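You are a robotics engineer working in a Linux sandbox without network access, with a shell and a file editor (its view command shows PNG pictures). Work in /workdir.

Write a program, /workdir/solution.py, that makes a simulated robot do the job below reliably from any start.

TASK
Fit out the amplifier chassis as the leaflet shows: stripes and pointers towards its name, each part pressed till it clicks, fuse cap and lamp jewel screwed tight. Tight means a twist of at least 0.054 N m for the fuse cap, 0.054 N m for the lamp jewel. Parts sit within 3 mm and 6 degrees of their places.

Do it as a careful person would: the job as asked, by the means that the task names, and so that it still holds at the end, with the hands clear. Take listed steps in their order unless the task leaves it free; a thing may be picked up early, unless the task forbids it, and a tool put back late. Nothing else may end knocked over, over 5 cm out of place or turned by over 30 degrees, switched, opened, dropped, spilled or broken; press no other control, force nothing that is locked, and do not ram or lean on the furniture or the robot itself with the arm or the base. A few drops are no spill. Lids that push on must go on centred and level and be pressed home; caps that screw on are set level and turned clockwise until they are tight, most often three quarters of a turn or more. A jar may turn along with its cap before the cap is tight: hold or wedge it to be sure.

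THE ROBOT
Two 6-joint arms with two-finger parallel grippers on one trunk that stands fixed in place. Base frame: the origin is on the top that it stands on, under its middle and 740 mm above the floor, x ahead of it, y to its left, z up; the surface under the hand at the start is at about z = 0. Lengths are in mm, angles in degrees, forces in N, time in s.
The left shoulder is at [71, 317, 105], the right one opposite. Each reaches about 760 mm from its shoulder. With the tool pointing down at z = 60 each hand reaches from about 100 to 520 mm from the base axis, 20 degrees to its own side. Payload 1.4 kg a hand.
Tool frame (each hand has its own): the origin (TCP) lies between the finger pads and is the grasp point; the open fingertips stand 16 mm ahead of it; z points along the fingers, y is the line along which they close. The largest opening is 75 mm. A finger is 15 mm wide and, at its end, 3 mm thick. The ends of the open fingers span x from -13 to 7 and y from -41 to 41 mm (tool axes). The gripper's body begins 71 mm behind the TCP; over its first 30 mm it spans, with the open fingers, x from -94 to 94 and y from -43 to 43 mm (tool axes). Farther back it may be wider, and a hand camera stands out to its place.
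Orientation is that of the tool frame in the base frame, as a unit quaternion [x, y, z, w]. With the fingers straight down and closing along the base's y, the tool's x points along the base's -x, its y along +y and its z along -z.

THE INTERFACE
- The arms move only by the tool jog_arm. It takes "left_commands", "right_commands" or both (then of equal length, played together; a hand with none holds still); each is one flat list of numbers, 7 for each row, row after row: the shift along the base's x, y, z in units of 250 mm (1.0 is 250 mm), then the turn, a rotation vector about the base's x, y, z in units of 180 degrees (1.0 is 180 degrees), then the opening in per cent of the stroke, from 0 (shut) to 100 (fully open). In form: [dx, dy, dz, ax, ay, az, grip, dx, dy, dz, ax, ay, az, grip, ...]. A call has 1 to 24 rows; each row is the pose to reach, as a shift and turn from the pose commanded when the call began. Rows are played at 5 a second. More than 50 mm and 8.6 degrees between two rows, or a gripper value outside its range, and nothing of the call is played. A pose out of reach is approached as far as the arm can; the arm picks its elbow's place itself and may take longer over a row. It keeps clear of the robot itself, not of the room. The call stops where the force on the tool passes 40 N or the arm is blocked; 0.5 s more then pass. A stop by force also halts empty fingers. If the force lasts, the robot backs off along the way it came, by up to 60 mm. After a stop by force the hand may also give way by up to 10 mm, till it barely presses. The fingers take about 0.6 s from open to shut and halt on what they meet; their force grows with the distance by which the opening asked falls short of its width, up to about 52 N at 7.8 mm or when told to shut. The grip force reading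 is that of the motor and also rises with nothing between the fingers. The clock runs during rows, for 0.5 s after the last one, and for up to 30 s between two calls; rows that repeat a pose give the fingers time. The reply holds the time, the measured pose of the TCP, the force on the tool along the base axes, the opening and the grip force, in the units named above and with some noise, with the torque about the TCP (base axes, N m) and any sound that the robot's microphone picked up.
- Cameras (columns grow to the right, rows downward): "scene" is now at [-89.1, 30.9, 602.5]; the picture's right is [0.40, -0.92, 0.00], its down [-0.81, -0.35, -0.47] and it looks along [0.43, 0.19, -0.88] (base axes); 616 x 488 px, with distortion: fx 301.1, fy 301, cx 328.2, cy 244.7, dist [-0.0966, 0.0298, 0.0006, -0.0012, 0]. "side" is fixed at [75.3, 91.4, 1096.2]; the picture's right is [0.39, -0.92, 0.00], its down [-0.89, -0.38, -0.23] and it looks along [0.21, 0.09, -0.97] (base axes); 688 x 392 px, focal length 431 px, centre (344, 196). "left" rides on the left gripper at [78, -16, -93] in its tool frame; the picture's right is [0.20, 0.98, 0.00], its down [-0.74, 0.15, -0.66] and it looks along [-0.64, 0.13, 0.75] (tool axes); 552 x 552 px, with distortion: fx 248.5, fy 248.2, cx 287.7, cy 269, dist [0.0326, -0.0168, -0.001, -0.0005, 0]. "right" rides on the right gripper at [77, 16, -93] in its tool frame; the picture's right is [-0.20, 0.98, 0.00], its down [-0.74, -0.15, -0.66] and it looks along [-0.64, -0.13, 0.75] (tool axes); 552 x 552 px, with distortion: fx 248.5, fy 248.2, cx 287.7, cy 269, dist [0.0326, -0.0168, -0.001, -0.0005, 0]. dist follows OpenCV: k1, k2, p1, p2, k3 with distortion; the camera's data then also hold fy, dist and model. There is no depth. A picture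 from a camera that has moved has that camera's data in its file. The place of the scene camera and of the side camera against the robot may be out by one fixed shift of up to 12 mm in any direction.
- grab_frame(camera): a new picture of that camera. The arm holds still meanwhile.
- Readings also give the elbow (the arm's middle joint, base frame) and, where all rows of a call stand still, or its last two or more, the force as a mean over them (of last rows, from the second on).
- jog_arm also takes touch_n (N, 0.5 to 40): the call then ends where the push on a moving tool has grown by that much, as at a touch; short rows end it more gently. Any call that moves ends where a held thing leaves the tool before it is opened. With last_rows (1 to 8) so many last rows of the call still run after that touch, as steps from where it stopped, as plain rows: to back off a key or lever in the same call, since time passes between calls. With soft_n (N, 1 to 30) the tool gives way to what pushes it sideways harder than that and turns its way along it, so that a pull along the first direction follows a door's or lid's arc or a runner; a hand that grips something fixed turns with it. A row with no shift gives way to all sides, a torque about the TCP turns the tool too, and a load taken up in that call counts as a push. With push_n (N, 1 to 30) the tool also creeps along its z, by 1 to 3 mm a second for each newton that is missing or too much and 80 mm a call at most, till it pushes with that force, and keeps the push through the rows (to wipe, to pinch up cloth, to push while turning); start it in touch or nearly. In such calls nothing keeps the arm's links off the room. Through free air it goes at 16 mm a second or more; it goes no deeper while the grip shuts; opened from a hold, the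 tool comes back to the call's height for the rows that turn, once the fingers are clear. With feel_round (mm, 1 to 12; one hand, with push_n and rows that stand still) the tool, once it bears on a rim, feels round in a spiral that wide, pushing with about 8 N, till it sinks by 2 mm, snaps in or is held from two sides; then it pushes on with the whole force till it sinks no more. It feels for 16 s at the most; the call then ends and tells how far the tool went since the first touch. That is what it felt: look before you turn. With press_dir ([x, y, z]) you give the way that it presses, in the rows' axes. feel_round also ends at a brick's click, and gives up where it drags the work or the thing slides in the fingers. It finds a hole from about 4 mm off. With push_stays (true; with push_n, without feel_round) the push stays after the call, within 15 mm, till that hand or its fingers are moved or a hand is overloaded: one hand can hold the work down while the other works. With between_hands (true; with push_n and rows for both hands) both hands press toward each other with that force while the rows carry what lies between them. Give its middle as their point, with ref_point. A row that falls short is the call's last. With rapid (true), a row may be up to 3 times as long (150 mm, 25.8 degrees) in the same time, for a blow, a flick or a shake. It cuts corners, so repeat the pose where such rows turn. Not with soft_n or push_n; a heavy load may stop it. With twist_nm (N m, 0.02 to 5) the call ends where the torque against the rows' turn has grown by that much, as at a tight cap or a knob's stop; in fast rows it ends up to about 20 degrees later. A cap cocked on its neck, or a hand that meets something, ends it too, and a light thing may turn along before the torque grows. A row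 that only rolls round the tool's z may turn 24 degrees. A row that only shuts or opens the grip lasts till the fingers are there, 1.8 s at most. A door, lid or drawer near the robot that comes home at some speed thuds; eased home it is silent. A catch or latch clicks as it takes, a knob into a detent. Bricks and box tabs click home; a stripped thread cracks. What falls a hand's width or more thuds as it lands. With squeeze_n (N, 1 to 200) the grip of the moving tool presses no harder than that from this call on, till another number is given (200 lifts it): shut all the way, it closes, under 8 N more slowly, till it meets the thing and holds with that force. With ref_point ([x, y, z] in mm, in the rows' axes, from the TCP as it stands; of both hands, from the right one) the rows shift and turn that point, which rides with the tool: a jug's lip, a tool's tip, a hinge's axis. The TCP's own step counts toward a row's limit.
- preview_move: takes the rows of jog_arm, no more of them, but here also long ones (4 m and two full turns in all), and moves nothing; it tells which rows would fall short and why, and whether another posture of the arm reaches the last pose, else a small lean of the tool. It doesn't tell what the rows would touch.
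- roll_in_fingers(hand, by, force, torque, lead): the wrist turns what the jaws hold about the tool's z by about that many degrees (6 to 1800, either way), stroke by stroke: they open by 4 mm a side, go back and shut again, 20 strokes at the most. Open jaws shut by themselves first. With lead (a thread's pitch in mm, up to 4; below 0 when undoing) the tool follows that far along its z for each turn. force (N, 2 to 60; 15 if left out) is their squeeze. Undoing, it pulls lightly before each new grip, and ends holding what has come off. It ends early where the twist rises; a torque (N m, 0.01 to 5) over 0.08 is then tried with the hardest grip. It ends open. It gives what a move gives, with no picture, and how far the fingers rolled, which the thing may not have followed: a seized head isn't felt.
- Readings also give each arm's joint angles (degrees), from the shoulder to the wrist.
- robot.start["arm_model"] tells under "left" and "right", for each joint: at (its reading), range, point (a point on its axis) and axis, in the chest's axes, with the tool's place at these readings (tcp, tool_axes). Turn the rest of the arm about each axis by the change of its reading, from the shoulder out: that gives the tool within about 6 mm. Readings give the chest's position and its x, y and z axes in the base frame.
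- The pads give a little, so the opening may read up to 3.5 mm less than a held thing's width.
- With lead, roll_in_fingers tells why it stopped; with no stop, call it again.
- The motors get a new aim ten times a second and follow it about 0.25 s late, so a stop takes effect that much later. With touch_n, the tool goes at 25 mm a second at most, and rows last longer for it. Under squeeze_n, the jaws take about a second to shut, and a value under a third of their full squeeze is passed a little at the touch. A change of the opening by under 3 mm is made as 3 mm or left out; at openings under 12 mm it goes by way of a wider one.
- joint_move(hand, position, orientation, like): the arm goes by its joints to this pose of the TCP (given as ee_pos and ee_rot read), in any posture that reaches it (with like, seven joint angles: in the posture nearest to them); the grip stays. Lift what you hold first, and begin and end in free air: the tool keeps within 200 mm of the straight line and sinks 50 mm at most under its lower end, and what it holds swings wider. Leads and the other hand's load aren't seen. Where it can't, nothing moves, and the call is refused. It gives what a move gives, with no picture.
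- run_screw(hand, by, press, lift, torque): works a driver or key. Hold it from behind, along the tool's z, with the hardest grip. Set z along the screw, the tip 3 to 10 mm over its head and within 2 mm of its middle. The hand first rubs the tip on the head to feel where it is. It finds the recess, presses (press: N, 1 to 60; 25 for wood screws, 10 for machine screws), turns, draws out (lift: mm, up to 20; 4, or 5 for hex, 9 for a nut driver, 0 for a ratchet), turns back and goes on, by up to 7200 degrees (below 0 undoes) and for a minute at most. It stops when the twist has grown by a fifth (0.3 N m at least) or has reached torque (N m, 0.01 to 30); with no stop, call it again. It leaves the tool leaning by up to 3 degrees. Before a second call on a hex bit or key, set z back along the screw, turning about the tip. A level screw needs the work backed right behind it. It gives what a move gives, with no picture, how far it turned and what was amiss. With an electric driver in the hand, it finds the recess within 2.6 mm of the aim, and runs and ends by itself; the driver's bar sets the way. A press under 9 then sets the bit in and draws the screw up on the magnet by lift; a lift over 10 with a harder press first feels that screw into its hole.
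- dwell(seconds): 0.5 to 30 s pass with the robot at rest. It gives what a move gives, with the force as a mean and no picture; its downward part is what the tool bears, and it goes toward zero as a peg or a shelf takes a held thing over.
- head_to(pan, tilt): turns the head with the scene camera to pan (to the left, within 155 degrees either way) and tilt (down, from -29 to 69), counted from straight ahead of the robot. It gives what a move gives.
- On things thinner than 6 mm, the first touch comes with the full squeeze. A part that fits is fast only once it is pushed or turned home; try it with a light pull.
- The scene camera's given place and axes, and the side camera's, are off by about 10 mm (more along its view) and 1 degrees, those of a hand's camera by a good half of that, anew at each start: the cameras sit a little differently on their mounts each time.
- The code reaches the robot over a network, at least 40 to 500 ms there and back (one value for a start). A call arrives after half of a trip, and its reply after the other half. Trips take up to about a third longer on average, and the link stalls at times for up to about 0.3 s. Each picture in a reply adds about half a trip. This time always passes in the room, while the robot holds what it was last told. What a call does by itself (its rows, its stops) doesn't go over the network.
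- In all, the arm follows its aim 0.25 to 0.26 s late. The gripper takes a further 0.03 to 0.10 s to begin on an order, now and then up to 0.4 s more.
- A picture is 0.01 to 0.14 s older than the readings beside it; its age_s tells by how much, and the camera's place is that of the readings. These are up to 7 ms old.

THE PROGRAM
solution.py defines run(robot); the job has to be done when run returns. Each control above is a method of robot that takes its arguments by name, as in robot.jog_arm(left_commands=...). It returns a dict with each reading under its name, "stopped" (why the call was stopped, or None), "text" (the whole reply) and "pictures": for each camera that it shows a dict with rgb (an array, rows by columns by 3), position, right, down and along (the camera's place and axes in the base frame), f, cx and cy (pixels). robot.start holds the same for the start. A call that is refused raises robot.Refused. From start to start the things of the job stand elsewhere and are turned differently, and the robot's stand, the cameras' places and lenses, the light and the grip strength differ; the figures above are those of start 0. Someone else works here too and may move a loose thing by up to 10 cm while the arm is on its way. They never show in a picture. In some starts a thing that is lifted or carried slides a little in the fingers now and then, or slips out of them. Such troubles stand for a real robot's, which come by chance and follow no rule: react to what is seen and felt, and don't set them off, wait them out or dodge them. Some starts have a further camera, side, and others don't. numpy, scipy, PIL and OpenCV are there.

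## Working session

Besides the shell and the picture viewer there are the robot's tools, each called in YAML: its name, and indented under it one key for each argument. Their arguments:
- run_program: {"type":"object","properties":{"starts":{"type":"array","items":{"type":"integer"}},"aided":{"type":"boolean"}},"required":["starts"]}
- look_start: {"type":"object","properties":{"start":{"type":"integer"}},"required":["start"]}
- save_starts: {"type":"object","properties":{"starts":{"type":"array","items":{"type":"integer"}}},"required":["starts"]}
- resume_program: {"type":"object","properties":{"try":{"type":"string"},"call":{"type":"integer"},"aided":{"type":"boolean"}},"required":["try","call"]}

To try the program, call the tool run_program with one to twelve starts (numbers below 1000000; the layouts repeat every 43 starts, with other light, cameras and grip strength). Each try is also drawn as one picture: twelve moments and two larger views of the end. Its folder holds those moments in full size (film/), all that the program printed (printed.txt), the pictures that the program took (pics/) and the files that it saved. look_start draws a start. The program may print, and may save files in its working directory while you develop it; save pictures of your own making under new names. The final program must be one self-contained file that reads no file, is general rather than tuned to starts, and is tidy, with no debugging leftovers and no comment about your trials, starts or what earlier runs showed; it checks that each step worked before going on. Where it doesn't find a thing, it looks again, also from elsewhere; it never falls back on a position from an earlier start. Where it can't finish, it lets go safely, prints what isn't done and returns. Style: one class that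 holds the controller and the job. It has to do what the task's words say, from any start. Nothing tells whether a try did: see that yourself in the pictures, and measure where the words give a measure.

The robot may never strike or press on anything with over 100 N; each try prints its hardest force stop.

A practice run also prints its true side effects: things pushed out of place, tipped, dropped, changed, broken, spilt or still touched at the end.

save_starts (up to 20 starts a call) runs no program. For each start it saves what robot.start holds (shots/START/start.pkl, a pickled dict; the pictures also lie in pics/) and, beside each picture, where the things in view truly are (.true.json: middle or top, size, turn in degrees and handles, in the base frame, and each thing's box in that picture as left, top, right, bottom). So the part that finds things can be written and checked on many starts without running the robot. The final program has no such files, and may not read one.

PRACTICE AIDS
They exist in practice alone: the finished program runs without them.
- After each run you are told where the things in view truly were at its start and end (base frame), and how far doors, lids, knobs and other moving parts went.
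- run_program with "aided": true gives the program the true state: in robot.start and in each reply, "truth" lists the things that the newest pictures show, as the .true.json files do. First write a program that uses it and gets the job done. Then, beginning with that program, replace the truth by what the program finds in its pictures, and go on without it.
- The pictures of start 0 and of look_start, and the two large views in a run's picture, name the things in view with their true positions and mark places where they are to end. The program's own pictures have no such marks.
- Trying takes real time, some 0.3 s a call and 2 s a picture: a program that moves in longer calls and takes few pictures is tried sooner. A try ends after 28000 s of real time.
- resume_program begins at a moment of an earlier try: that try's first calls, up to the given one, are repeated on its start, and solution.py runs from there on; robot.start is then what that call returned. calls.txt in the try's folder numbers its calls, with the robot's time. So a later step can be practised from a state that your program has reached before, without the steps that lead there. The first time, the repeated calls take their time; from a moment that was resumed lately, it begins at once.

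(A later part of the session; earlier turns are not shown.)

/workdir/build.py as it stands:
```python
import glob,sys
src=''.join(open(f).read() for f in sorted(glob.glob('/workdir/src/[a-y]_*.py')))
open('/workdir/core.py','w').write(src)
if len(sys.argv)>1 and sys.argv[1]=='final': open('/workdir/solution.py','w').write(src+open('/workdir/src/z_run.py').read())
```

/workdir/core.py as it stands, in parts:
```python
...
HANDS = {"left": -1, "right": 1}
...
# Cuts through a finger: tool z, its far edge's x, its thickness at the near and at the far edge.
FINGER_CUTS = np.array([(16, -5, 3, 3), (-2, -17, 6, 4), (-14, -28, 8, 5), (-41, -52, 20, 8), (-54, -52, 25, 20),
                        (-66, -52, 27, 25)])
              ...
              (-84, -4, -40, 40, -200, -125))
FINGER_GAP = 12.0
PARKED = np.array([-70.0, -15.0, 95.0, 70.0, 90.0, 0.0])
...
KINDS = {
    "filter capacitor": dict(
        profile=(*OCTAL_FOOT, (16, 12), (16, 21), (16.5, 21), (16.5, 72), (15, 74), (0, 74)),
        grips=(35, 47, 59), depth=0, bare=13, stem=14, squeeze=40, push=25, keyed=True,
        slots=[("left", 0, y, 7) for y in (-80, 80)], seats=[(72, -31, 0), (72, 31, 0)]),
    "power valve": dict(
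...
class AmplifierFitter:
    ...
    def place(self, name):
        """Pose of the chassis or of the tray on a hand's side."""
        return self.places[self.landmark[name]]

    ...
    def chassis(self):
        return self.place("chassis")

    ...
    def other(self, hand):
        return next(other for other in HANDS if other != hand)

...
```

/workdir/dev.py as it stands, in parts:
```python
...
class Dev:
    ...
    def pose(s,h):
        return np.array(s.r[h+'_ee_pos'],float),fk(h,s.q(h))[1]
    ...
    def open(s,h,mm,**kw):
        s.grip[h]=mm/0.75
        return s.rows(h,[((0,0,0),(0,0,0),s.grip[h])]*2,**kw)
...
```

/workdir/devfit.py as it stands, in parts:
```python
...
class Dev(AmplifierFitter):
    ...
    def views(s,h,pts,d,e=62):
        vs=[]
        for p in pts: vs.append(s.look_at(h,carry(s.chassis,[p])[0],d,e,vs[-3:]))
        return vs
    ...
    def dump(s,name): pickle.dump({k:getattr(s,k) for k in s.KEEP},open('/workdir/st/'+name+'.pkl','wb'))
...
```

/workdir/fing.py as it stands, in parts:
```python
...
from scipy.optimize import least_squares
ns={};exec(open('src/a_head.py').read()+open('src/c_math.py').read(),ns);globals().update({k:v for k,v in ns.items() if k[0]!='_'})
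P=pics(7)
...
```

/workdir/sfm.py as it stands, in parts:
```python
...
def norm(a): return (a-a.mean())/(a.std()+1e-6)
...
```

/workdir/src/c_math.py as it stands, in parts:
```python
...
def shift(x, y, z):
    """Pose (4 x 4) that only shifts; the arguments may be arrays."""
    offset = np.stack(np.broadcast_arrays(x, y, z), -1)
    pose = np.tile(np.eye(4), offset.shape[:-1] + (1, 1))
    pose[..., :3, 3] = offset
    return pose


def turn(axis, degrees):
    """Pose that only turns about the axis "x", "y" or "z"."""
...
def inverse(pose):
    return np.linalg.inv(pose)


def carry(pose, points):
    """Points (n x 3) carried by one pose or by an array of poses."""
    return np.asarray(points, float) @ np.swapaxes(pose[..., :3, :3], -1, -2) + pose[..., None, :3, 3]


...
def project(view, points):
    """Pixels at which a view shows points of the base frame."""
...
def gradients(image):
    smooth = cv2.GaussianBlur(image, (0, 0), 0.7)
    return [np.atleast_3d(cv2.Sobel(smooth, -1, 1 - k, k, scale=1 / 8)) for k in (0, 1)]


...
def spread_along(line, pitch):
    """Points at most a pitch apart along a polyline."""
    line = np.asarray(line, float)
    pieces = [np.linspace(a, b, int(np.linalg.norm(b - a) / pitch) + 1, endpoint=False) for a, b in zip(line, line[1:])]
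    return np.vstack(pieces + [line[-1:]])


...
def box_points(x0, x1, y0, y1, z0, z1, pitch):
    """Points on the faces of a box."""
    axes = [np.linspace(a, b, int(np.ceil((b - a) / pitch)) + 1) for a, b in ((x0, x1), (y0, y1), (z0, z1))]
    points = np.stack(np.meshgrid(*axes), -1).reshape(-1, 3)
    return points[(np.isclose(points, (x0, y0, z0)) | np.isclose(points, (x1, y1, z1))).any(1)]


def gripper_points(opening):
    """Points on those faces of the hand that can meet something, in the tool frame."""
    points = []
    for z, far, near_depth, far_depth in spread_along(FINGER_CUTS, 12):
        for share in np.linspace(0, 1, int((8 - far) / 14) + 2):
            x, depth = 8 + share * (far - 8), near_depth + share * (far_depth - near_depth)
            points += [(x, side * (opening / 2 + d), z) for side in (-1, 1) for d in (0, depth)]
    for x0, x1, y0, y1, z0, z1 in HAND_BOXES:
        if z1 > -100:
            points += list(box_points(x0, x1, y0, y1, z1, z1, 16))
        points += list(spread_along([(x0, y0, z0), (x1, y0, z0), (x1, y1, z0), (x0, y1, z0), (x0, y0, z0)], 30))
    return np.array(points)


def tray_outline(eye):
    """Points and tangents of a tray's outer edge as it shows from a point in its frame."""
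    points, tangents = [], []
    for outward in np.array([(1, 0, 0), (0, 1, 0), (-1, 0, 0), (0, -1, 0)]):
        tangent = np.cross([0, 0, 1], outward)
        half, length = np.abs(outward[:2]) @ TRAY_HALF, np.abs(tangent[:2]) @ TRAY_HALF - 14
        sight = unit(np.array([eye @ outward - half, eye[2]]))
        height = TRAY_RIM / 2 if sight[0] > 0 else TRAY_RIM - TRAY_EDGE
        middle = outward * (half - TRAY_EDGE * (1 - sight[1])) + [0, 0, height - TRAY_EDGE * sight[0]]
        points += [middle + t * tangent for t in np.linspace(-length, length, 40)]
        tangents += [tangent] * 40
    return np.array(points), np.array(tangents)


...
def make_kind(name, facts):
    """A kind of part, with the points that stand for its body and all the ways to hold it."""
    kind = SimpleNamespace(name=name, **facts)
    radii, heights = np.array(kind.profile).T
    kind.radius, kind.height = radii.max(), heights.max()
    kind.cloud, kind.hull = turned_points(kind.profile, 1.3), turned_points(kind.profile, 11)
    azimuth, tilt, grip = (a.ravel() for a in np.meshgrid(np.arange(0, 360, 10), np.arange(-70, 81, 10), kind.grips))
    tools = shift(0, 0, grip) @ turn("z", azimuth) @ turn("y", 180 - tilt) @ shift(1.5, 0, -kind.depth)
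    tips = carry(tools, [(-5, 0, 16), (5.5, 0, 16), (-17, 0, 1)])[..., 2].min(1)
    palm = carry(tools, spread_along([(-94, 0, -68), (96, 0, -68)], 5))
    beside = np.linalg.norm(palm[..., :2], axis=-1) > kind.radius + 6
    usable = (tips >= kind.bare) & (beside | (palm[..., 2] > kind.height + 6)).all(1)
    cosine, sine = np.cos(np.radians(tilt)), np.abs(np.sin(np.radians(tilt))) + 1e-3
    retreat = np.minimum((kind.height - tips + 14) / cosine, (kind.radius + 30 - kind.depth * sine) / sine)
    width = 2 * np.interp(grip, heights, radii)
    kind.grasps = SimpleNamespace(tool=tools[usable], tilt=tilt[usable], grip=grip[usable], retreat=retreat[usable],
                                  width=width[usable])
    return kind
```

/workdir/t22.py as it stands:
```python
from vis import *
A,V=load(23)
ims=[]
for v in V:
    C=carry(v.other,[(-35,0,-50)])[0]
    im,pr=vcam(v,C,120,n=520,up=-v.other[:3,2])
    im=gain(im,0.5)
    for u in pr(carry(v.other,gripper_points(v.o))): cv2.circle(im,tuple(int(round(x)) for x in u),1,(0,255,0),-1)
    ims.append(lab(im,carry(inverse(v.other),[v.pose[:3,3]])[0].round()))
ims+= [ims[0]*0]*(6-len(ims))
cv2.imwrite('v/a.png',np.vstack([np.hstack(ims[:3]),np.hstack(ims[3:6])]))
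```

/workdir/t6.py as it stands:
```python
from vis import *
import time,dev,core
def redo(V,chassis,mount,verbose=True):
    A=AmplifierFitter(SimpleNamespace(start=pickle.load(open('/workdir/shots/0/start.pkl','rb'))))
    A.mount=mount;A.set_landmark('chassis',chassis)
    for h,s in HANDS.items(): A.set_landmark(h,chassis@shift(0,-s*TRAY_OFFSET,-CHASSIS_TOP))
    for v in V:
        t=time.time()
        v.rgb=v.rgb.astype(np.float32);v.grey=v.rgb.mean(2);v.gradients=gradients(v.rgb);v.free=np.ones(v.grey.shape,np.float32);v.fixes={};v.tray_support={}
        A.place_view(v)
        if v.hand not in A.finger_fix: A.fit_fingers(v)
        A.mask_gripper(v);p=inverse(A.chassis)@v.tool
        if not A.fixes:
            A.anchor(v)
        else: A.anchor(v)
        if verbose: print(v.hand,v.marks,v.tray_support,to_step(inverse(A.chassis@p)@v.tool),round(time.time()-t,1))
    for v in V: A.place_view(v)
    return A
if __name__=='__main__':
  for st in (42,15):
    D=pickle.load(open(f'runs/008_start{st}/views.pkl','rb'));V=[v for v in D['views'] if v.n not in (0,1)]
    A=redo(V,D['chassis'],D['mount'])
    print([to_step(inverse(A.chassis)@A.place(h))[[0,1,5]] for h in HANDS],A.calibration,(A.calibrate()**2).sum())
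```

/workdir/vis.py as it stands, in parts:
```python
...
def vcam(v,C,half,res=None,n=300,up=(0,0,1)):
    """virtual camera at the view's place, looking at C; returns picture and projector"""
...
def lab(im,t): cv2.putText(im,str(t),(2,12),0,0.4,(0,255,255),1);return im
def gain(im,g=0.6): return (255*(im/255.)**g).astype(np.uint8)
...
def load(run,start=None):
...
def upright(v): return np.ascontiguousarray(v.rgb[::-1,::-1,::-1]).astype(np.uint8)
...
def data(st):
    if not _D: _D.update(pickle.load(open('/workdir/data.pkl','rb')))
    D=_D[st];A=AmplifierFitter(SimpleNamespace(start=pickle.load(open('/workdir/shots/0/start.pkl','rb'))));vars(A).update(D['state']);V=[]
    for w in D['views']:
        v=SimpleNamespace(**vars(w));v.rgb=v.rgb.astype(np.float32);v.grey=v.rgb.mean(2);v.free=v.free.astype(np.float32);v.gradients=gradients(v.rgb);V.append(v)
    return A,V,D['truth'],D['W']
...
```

resume_program:
  try: "010_start0"
  call: 44
  aided: true

```text
start 0: the program ran to its end; ended at 133 s after 22 calls; force stops 0; side effects: none; picture: runs/024_start0/film.png
truly, at the start (base frame, mm): filter capacitor middle [340.0, 590.0, 44.0], turned -87.0 degrees; filter capacitor middle [340.0, 430.0, 44.0], turned -80.0 degrees; rectifier valve middle [417.0, 590.0, 56.0], turned -83.0 degrees; power valve middle [417.0, 510.0, 51.0], turned -97.0 degrees; power valve middle [417.0, 430.0, 51.0], turned -95.0 degrees; preamp valve middle [263.0, 590.0, 38.0], turned -81.0 degrees; preamp valve middle [263.0, 510.0, 38.0], turned -102.0 degrees; preamp valve middle [263.0, 430.0, 38.0], turned -82.0 degrees; valve shield middle [417.0, -30.0, 37.0], turned -83.0 degrees; valve shield middle [417.0, -110.0, 37.0], turned -91.0 degrees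; valve shield middle [417.0, -190.0, 37.0], turned -95.0 degrees; control knob middle [340.0, -30.0, 15.0], turned -95.0 degrees; control knob middle [340.0, -110.0, 15.0], turned -96.0 degrees; control knob middle [340.0, -190.0, 15.0], turned -91.0 degrees; fuse cap middle [263.0, -110.0, 18.0], turned -90.0 degrees; lamp jewel middle [263.0, -190.0, 15.0], turned -90.0 degrees
truly, at the end (base frame, mm): glass fuse middle [263.0, -30.0, 21.0], turned -90.0 degrees; filter capacitor middle [340.0, 590.0, 44.0], turned -87.0 degrees; filter capacitor middle [340.0, 430.0, 44.0], turned -80.0 degrees; rectifier valve middle [417.0, 590.0, 56.0], turned -83.0 degrees; power valve middle [417.0, 510.0, 51.0], turned -97.0 degrees; power valve middle [417.0, 430.0, 51.0], turned -95.0 degrees; preamp valve middle [263.0, 590.0, 38.0], turned -81.0 degrees; preamp valve middle [263.0, 510.0, 38.0], turned -102.0 degrees; preamp valve middle [263.0, 430.0, 38.0], turned -82.0 degrees; valve shield middle [417.0, -30.0, 37.0], turned -83.0 degrees; valve shield middle [417.0, -110.0, 37.0], turned -91.0 degrees; valve shield middle [417.0, -190.0, 37.0], turned -95.0 degrees; control knob middle [340.0, -30.0, 15.0], turned -95.0 degrees; control knob middle [340.0, -110.0, 15.0], turned -96.0 degrees; control knob middle [340.0, -190.0, 15.0], turned -91.0 degrees; fuse cap middle [263.0, -110.0, 18.0], turned -90.0 degrees
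[-50.4  40.1 667.3] [145.49 111.68 570.33]
0.7680255089092713 [  37.13  -31.08   90.86   -1.2    31.2  -109.63]
[  36.78  -30.84   90.69   -1.47   30.78 -109.28]
0.9933780324264583 [ 61.14 -30.64  77.58  29.9   82.89 -61.96]
[ 61.48 -30.8   78.03  29.46  83.38 -62.37]
0.9997489613880695 [ 77.47 -25.6  114.71 -76.48 116.    -0.23]
[ 77.41 -25.66 114.47 -76.12 115.7   -0.41]
0.9924865978162574 [ 41.87 -34.47  98.2  -11.73  43.67 -72.56]
[ 42.39 -34.29  98.8  -12.86  44.27 -72.08]
0.8355662826856184 [ 35.25 -19.49 101.95 -79.96  26.89  -7.51]
[ 35.19 -19.35 102.08 -80.26  27.3   -7.39]
0.9976904094345626 [ 49.86 -33.76  87.43  13.44  62.13 -22.66]
[ 49.83 -33.77  88.01  12.55  62.04 -22.37]
```

```bash
cd /workdir && python3 - <<'E'
import pickle
D=pickle.load(open('runs/023_start0/views.pkl','rb'))
for p in D['plays'][:8]: print(p['hand'],p['n'],p['aim'].round(),p['q'].round(),p['st'],[l[:250] for l in p['text'].split('\n') if 'reach' in l or 'clear' in l])
E
sed -i 's/load(23)/load(24)/; s/for v in V:/for v in V[1:]:/' t22.py; python3 t22.py
```

```text
left 30 [ 28. -19. 114.  21.  86.  -0.] [ 27. -19. 114.  22.  87.   0.] None []
right 30 [ 64.  30.  83.  75. 170. -38.] [ 51.  25.  84.  75. 162. -33.] None ['right hand out of reach, approached as far as the arm can: row 1 (row 1: the arm would meet the other arm; short by 7.0 mm and 1.0 degrees)']
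left 19 [ 28. -19. 114.  21.  86. 105.] [ 27. -19. 114.  22.  87.   0.] None ['left hand out of reach, approached as far as the arm can: row 2 (row 2: the arm would meet the other arm; short by 5.0 mm and 6.0 degrees)']
left 3 [ 28. -19. 114.  21.  86. 105.] [ 28. -19. 114.  21.  87.   0.] None []
left 10 [ 28. -19. 114.  21.  86.  60.] [ 34. -24. 126.  15.  92. -41.] None []
left 3 [ 28. -19. 114.  21.  86.  60.] [ 34. -24. 126.  15.  92. -41.] None []
left 10 [ 28. -19. 114.  21.  86.  15.] [ 31. -30. 140.   6.  90. -88.] None []
left 3 [ 28. -19. 114.  21.  86.  15.] [ 31. -30. 140.   6.  90. -88.] None []
```

View /workdir/v/a.png

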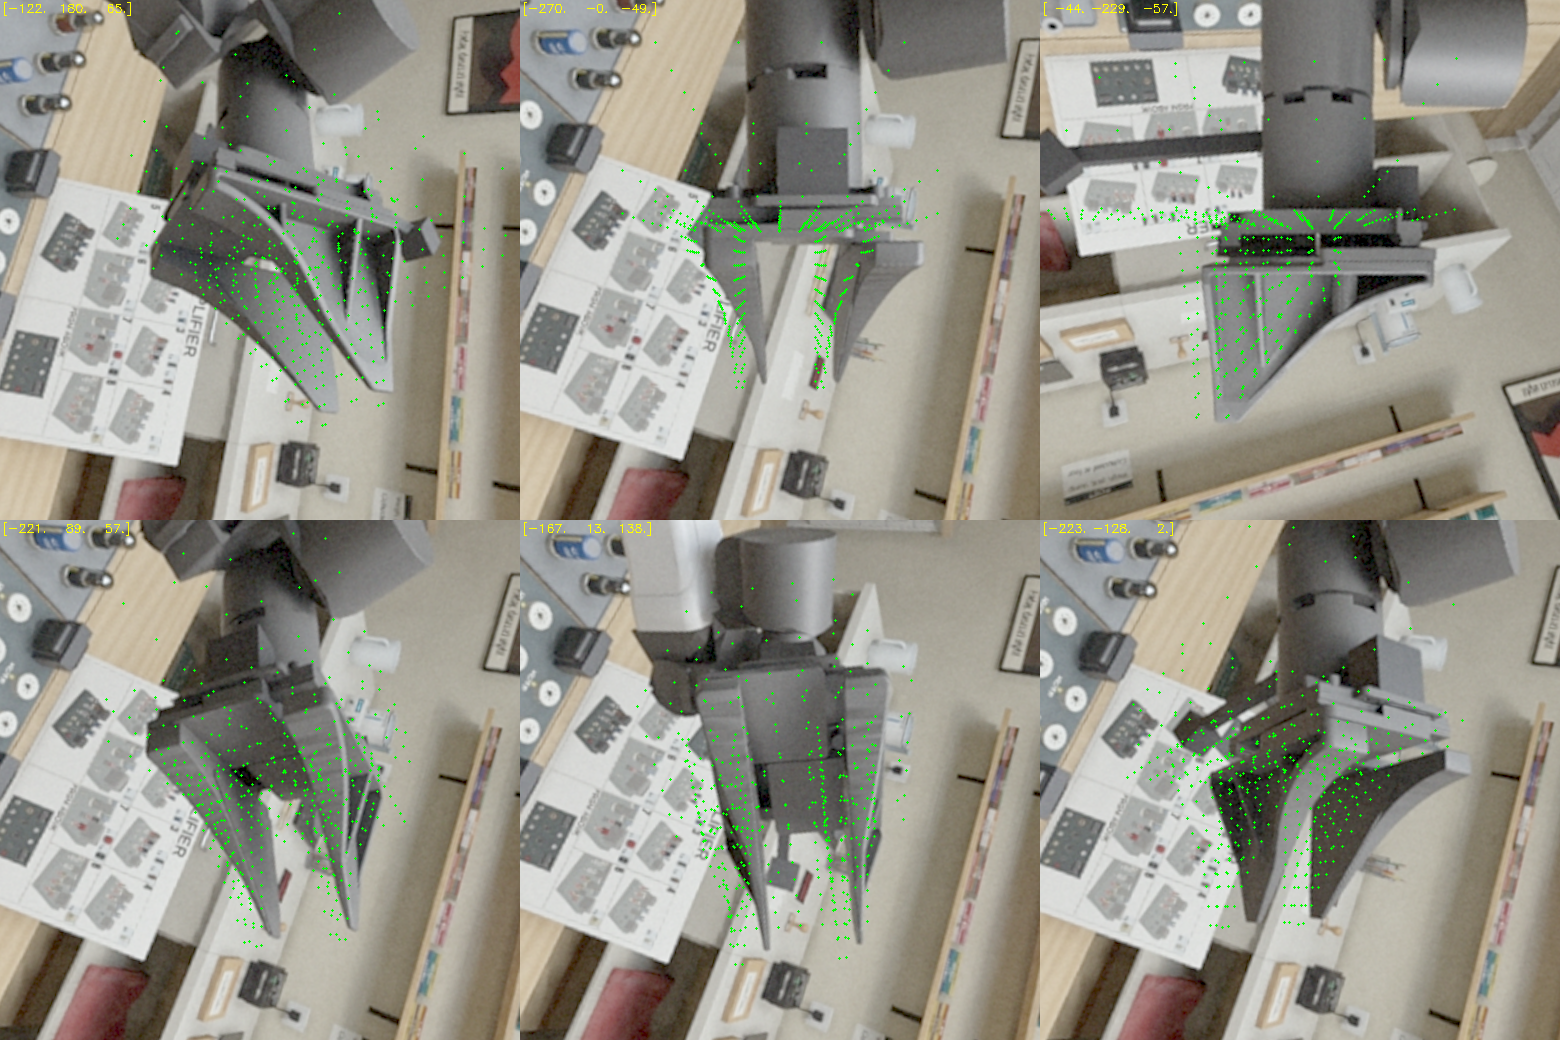

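```bash
cd /workdir && cat > t23.py <<'E'
from vis import *
A,V=load(24)
def rect(v,fn,ar,br,res=0.33):
    a=np.arange(*ar,res);b=np.arange(*br,res)
    P=fn(a[None,:]+0*b[:,None],b[:,None]+0*a[None,:])
    uv=project(v,carry(v.other,P)).astype(np.float32);im=gain(cv2.remap(v.rgb.astype(np.uint8),uv[...,0],uv[...,1],cv2.INTER_CUBIC),0.55)[...,::-1].copy()
    for x in range(int(ar[0]),int(ar[1]),20):
        for y in range(int(br[0]),int(br[1]),20):
            cv2.circle(im,(int((x-ar[0])/res),int((y-br[0])/res)),1,(0,255,0),-1)
        cv2.putText(im,str(x),(int((x-ar[0])/res),12),0,0.4,(0,0,255),1)
    for y in range(int(br[0]),int(br[1]),20): cv2.putText(im,str(y),(0,int((y-br[0])/res)+4),0,0.4,(0,0,255),1)
    return im
# shift camera so the tips match
v=V[3];v.other=v.other@shift(-6,0,-1)
a=rect(v,lambda x,z:np.stack([x,x*0-35,z],-1),(-160,120),(-240,30))
v=V[2];v.other=v.other@shift(0,11,-2)
b=rect(v,lambda y,z:np.stack([y*0-80,y,z],-1),(-120,120),(-240,30))
cv2.imwrite('v/a.png',np.hstack([a,b]))
E
python3 t23.py
```

```text
(no output)
```

View /workdir/v/a.png

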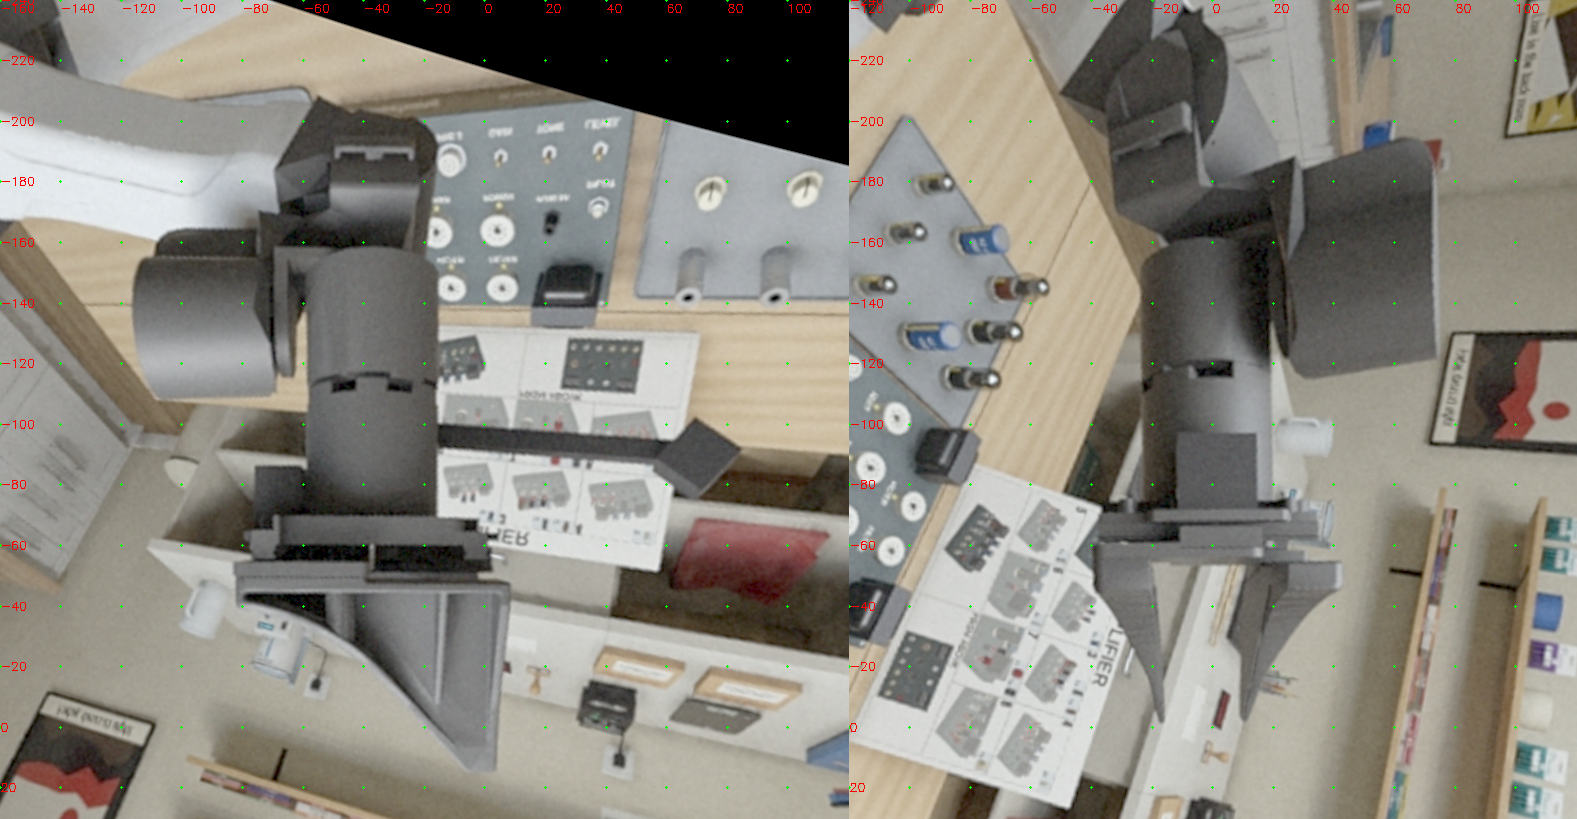

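```bash
cd /workdir && python3 - <<'E'
import re
s=open('src/b_const.py').read()
a=s.index('FINGER_CUTS = ');b=s.index('FINGER_GAP')
s=s[:a]+'''FINGER_CUTS = np.array([(16, -5, 3, 3), (2, -18, 6, 4), (-14, -30, 9, 6), (-26, -42, 14, 9), (-38, -57, 20, 14),
                        (-45, -76, 23, 20), (-48, -94, 25, 24), (-62, -94, 27, 25)])
# The fingers' rail, the camera's boom, the camera and the wrist: from and to along tool x, y and z.
HAND_BOXES = ((-94, 8, -43, 43, -80, -56), (-16, 60, -22, 22, -108, -88), (60, 96, -34, 34, -112, -72),
              (-125, 37, -81, 81, -195, -137))
'''+s[b:]
open('src/b_const.py','w').write(s)
s=open('src/c_math.py').read()
a=s.index('def gripper_points');b=s.index('def tray_outline')
s=s[:a]+'''def gripper_points(opening):
    """Points on those faces of the hand that can meet something, in the tool frame."""
    points = []
    for z, far, near_depth, far_depth in spread_along(FINGER_CUTS, 14):
        for share in np.linspace(0, 1, int((7 - far) / 17) + 2):
            x, depth = 7 + share * (far - 7), near_depth + share * (far_depth - near_depth)
            inner = share in (0, 1)
            points += [(x, side * (opening / 2 + d), z) for side in (-1, 1) for d in (depth, 0)[:1 + inner]]
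    for x0, x1, y0, y1, z0, z1 in HAND_BOXES:
        if z1 > -100:
            points += list(box_points(x0, x1, y0, y1, z1, z1, 18))
        for z in (z0, z1)[:1 + (z1 <= -100)]:
            points += list(spread_along([(x0, y0, z), (x1, y0, z), (x1, y1, z), (x0, y1, z), (x0, y0, z)], 28))
    return np.array(points)


'''+s[b:]
s=s.replace("spread_along([(-94, 0, -68), (96, 0, -68)], 5)","spread_along([(-94, 0, -56), (8, 0, -56), (8, 0, -88), (60, 0, -88), (60, 0, -72), (96, 0, -72)], 5)")
open('src/c_math.py','w').write(s)
E
python3 build.py; cat t10.py; python3 -c "
from core import *
print(len(gripper_points(30)))"; time python3 t10.py
```

```text
from vis import *
import time,json,glob
def nominal(x0,yc):
    A=AmplifierFitter(SimpleNamespace(start=pickle.load(open('/workdir/shots/0/start.pkl','rb'))))
    A.set_landmark('chassis',shift(x0,yc,50))
    for h,k in HANDS.items(): A.set_landmark(h,A.chassis@shift(0,-k*TRAY_OFFSET,-CHASSIS_TOP))
    for k in A.kinds.values():
        for (tr,x,y,z),seat in zip(k.slots,k.seats):
            A.parts.append(SimpleNamespace(kind=k,pose=A.place(tr)@shift(x,y,z),seat=shift(*seat)))
            if tr=='left' or k.name=='glass fuse': A.holders.append(SimpleNamespace(pose=A.place(tr)@shift(x,y,z+k.stem-2*(k.name=='glass fuse')),radius={'preamp valve':12,'glass fuse':9}.get(k.name,17)))
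    return A
if __name__=='__main__':
  L={}
  for n in range(43):
    th=[t for f in glob.glob(f'shots/{n}/**/*.true.json',recursive=True) for t in (lambda j:j if isinstance(j,list) else j.get('things',j))(json.load(open(f)))]
    k=[t for t in th if t['name']=='control knob']
    L.setdefault((k[0]['centre'][0],max(t['centre'][1] for t in k)+230),[]).append(n)
  for (x0,yc),ns in sorted(L.items()):
    A=nominal(x0,yc);out=[];t=time.time()
    for p in A.parts:
        c,h,g=A.best_grasp(p,A.chassis@p.seat)
        out.append(f"{h[0]}{p.kind.grasps.tilt[g]:+d}/{c:.0f}" if h else 'XXXX')
        p.pose=A.chassis@p.seat
    print(x0,yc,ns,' '.join(out),round(time.time()-t))
376
290.0 100.0 [7, 24] l+20/3 l+20/3 l+20/3 l+20/3 l+20/3 l+10/4 l+20/4 l+20/4 l+50/10 r+30/5 r+20/5 r+0/7 r+0/6 r+0/8 r+20/5 r+0/4 r+0/4 3
290.0 150.0 [9, 29, 35] l+20/3 l+20/4 l+20/3 l+20/3 l+20/3 l+20/4 l+20/4 l+10/4 l+20/11 l+40/10 XXXX l+0/7 r+0/6 r+0/9 l-10/5 r+0/5 r+0/5 3
290.0 200.0 [16, 21, 37] l+20/3 l+20/3 l+20/3 l+20/3 l+20/3 l+20/4 l+10/4 l+20/4 l+20/5 l+30/5 l+40/10 l+0/7 r+0/7 l+0/6 l-10/5 l-10/5 r+10/5 3
290.0 250.0 [3] l+20/3 l+20/3 l+20/3 l+20/3 l+20/3 l+20/4 l+20/4 l+10/4 l+20/4 l+20/6 l+30/6 l+0/7 l+0/7 l+0/6 l+0/5 l-10/5 l+20/5 3
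340.0 0.0 [6, 15, 20, 31, 32] l+30/4 l+20/3 l+30/3 l+20/3 l+20/3 l+20/3 l+20/3 l+20/3 r+30/4 r+20/4 r+20/4 r+0/7 r+0/6 r+0/6 r+20/5 r+0/4 r+0/4 3
340.0 100.0 [13, 42] l+20/3 l+20/3 l+20/3 l+20/3 l+20/3 l+20/3 l+20/3 l+20/3 r+40/7 r+40/5 r+30/5 r+0/8 r+0/7 r+0/7 r+20/5 r+0/5 r+0/4 3
340.0 150.0 [14, 26, 28, 41] l+20/3 l+20/4 l+20/3 l+20/3 l+20/3 l+20/3 l+20/3 l+20/3 l+30/5 l+40/6 XXXX l+0/7 r+0/7 r-30/8 l-20/5 r-10/5 r+10/5 3
340.0 200.0 [0, 4, 5, 8, 12, 17, 18, 19, 23, 25, 27, 33, 39] l+20/3 l+20/3 l+20/3 l+20/3 l+30/3 l+20/3 l+20/3 l+20/4 l+30/4 l+40/6 l+50/13 l+0/7 r-10/12 l+0/7 l-10/5 r+20/5 r+20/5 3
340.0 250.0 [1, 2, 11, 30, 34, 36, 38] l+20/3 l+20/4 l+20/3 l+20/3 l+30/4 l+20/3 l+20/3 l+20/4 l+20/4 l+30/5 l+40/6 l+0/7 l+0/9 l+0/6 l-10/4 l-10/5 r+20/5 3
340.0 300.0 [10] l+20/3 l+30/4 l+20/3 l+30/3 l+30/4 l+20/3 l+20/3 l+20/4 l+20/4 l+30/4 l+30/5 l+0/7 l+0/7 l+0/6 l+0/4 l+0/5 l+20/5 3
341.0 252.0 [22] l+20/3 l+20/3 l+20/3 l+20/3 l+30/4 l+20/3 l+20/3 l+20/4 l+20/4 l+30/5 l+40/7 l+0/7 l+0/8 l+0/6 l-10/5 l-10/5 r+20/5 3
343.0 198.0 [40] l+20/3 l+20/4 l+20/3 l+20/3 l+20/3 l+20/3 l+20/3 l+20/3 l+30/4 l+40/6 l+50/13 l+0/7 XXXX l+0/7 l-10/5 r+20/5 r+20/5 3
real	0m41.205s
user	1m14.959s
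sys	0m2.635s
```

```bash
cd /workdir && cat mkdata.py; cat > t24.py <<'E'
from vis import *
ims=[]
for st in (10,28,20):
    A,V,T,W=data(st)
    print(st,len(V),[(t['name'][:5],(np.array(carry(inverse(A.place('left'))@W,[t['centre']])[0])).round().tolist(),t['yaw'],t['tilt']) for t in T if t['tilt']>3])
    L=[v for v in V if getattr(v,'hand','')=='left'][-4:]
    ims.append(np.hstack([cv2.resize(upright(v)[130:],None,fx=0.75,fy=0.75,interpolation=cv2.INTER_AREA) for v in L]))
cv2.imwrite('v/a.png',np.vstack(ims))
E
python3 t24.py
```

```text
from t6 import *
import json,glob
DATA={}
for run,sts in ((9,(10,11,16,20,28,32,34)),(8,(42,15))):
  for st in sts:
    D=pickle.load(open(f'runs/{run:03d}_start{st}/views.pkl','rb'));V=D['views'][2:]
    ch,mo=(D['chassis'],D['mount']) if run==8 else (D['state']['places'][0],D['state']['mount'])
    A=redo(V,ch,mo,False);c1=(A.calibrate()**2).sum();A.anchor_again(V)
    th=list({(t['name'],tuple(t['centre'])):t for v in V for t in v.truth}.values())
    k=[t for t in th if t['name']=='control knob'];x0=k[0]['centre'][0];yc=max(t['centre'][1] for t in k)+230
    print(st,round(c1),round((A.calibrate()**2).sum()),[to_step(inverse(A.chassis)@A.place(h))[[0,1,5]] for h in HANDS],len(th))
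    for v in V: v.rgb=v.rgb.astype(np.uint8);v.grey=v.gradients=None;v.free=v.free.astype(np.uint8)
    DATA[st]=dict(views=V,state={k:getattr(A,k) for k in ('places','landmark','calibration','fixes','finger_fix','mount')},truth=th,W=A.chassis@shift(-x0,-yc,-50))
pickle.dump(DATA,open('data.pkl','wb'))
10 11 [('recti', [61.0, 115.0, 25.0], -87.0, 93), ('power', [82.0, 56.0, 33.0], 132.0, 73)]
28 11 [('recti', [12.0, 123.0, 26.0], -74.0, 94), ('power', [93.0, 34.0, 21.0], -105.0, 92)]
20 11 [('recti', [89.0, 120.0, 25.0], -43.0, 96), ('power', [82.0, 45.0, 21.0], -83.0, 92)]
```

View /workdir/v/a.png

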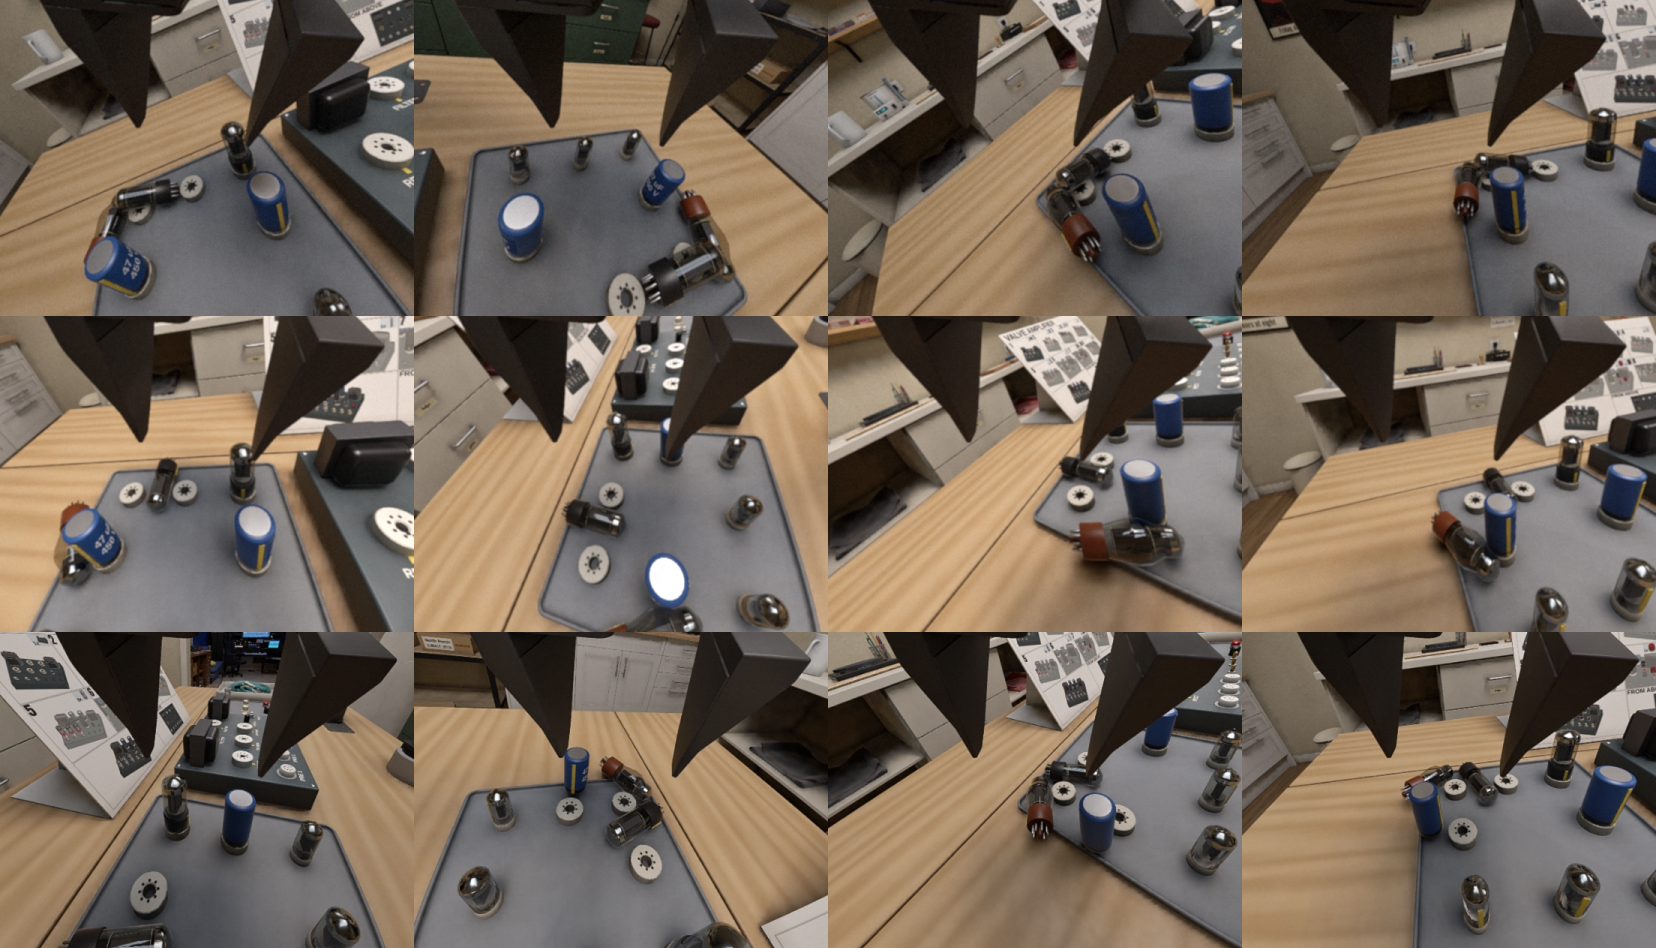

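```bash
cd /workdir && cat > mkclose.py <<'E'
from vis import *
import glob
S=pickle.load(open('st/s0.pkl','rb'))
out=[]
for run in (10,12,13,14,15,16,17,18,19,20,21):
    try: A,V=load(run)
    except Exception as e: print(run,e);continue
    W=A.chassis@shift(-S['x0'],-S['yc'],-50);row=[]
    for v in V:
        if not hasattr(v,'hand') or not v.truth: continue
        ts=[(np.linalg.norm(carry(inverse(v.tool)@W,[t['centre']])[0]),t) for t in v.truth if t['name'] in KINDS]
        d,t=min(ts,key=lambda x:x[0]) if ts else (999,None)
        if d<110:
            v.near=t;v.run=run;row.append(f"{v.n}{getattr(v,'tag','')}:{t['name'][:3]}{t['name'].split()[1][:1]}")
        else: v.near=None;v.run=run
        v.W=W;v.rgb=v.rgb.astype(np.uint8);v.grey=v.gradients=None;v.free=v.free.astype(np.uint8);v.chassis=A.chassis;v.trays={h:A.place(h) for h in HANDS};out.append(v)
    print(run,' '.join(row))
pickle.dump(out,open('close.pkl','wb'))
E
python3 mkclose.py; ls -la close.pkl
```

```text
10 5:vals 13:filc 14:filc 15:filc 16:filc 17:filc 18:filc 19:filc 20:filc
12 0pre:powv 1at:powv 2lift:powv 3over:powv 4hover:powv 5touch:powv 6after:powv 7pre:recv 8at:recv 9lift:recv 10over:recv 11hover:recv 12touch:recv 13after:recv 14pre:prev 15at:prev 16lift:prev 17over:prev 18hover:prev 19touch:prev 20after:prev 21pre:prev 22at:prev 23lift:prev 24over:prev 25hover:prev 26touch:prev 27after:prev 28pre:vals 29at:vals 30lift:vals 31over:vals 32hover:vals
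13 [Errno 2] No such file or directory: '/workdir/runs/013_start0/views.pkl'
14 0:filc 1:filc 2:filc 3:filc 4:filc
15 0pre:powv 1at:powv 2lift:powv 3over:powv 4hover:powv 5touch:powv 6after:powv 7pre:recv 8at:recv 9lift:recv 10over:recv 11hover:recv 12touch:recv 13after:recv 14pre:prev 15at:prev 16lift:prev 17over:prev 18hover:prev 19touch:prev 20after:prev 21pre:vals 22at:vals 23lift:vals 24over:vals 25hover:vals 26touch:vals 27after:prev 28pre:glaf 29at:glaf 30lift:glaf 31over:powv 32hover:powv 33touch:powv 34after:powv 35pre:conk 36at:conk 37lift:conk 38over:powv 39hover:powv 40touch:powv 41after:powv
16 0pre:conk 1at:conk 2lift:conk 7pre:glaf 8at:glaf 9lift:glaf 10over:glaf 11hover:glaf 12touch:glaf 13after:glaf 14pre:lamj 15at:lamj 16lift:lamj 17over:lamj 18hover:lamj 19touch:lamj
17 0:lamj 1:lamj 2:lamj 3:lamj 4:lamj 5:lamj
18 0:glaf
19 0:glaf 1:glaf 2:glaf 3:glaf 4:glaf 5:glaf 6:glaf 7:glaf 8:glaf 9:glaf 10:glaf 11:glaf 12:glaf 13:glaf 14:glaf 15:glaf
20 0:glaf 1:glaf 2:glaf 3:glaf 4:glaf 5:glaf 6:glaf 7:glaf 8:glaf 9:glaf 10:glaf 11:glaf 12:glaf 13:glaf 14:glaf 15:glaf 16:glaf 17:glaf 18:glaf 19:glaf 20:glaf
21 0pre:conk 1at:conk 2lift:conk 3over:conk 4hover:conk 5touch:conk 6after:conk 7pre:glaf 8at:glaf 9lift:glaf 10over:glaf 11hover:glaf 12touch:glaf 13after:glaf 14pre:fusc 15at:fusc 16lift:fusc 17over:fusc 18hover:fusc 19touch:fusc 20after:fusc 21after:fusc 22after:fusc
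-rw-r--r-- 1 agent agent 229761616 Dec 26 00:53 close.pkl
```

```bash
cd /workdir && cat >> vis.py <<'E'
_C=[]
def close(run=None,n=None):
    if not _C: _C.extend(pickle.load(open('/workdir/close.pkl','rb')))
    out=[]
    for w in _C:
        if (run is None or w.run==run) and (n is None or w.n in np.atleast_1d(n)):
            v=SimpleNamespace(**vars(w));v.rgb=v.rgb.astype(np.float32);v.grey=v.rgb.mean(2);v.free=v.free.astype(np.float32);v.gradients=gradients(v.rgb);out.append(v)
    return out
KS={n:make_kind(n,f) for n,f in KINDS.items()}
def standing(v,t):
    return v.W@shift(*t['centre'])@shift(0,0,-KS[t['name']].height/2)@turn('z',t['yaw']+90)
E
cat > t25.py <<'E'
from vis import *
ims=[]
for run,n in ((10,15),(10,18),(15,2),(15,4),(15,9),(15,11),(15,16),(15,18),(15,23),(15,22)):
    v=close(run,n)[0];t=v.near;k=KS[t['name']];P=standing(v,t)
    im,pr=vcam(v,carry(P,[(0,0,k.height/2)])[0],k.height*0.55+4,n=560)
    im=gain(im,0.55)[:,110:450]
    ims.append(lab(np.ascontiguousarray(im),f'{run}/{n} {carry(inverse(P),[v.pose[:3,3]])[0].round()}'))
cv2.imwrite('v/a.png',np.vstack([np.hstack(ims[:5]),np.hstack(ims[5:])]))
E
python3 t25.py
```

```text
(no output)
```

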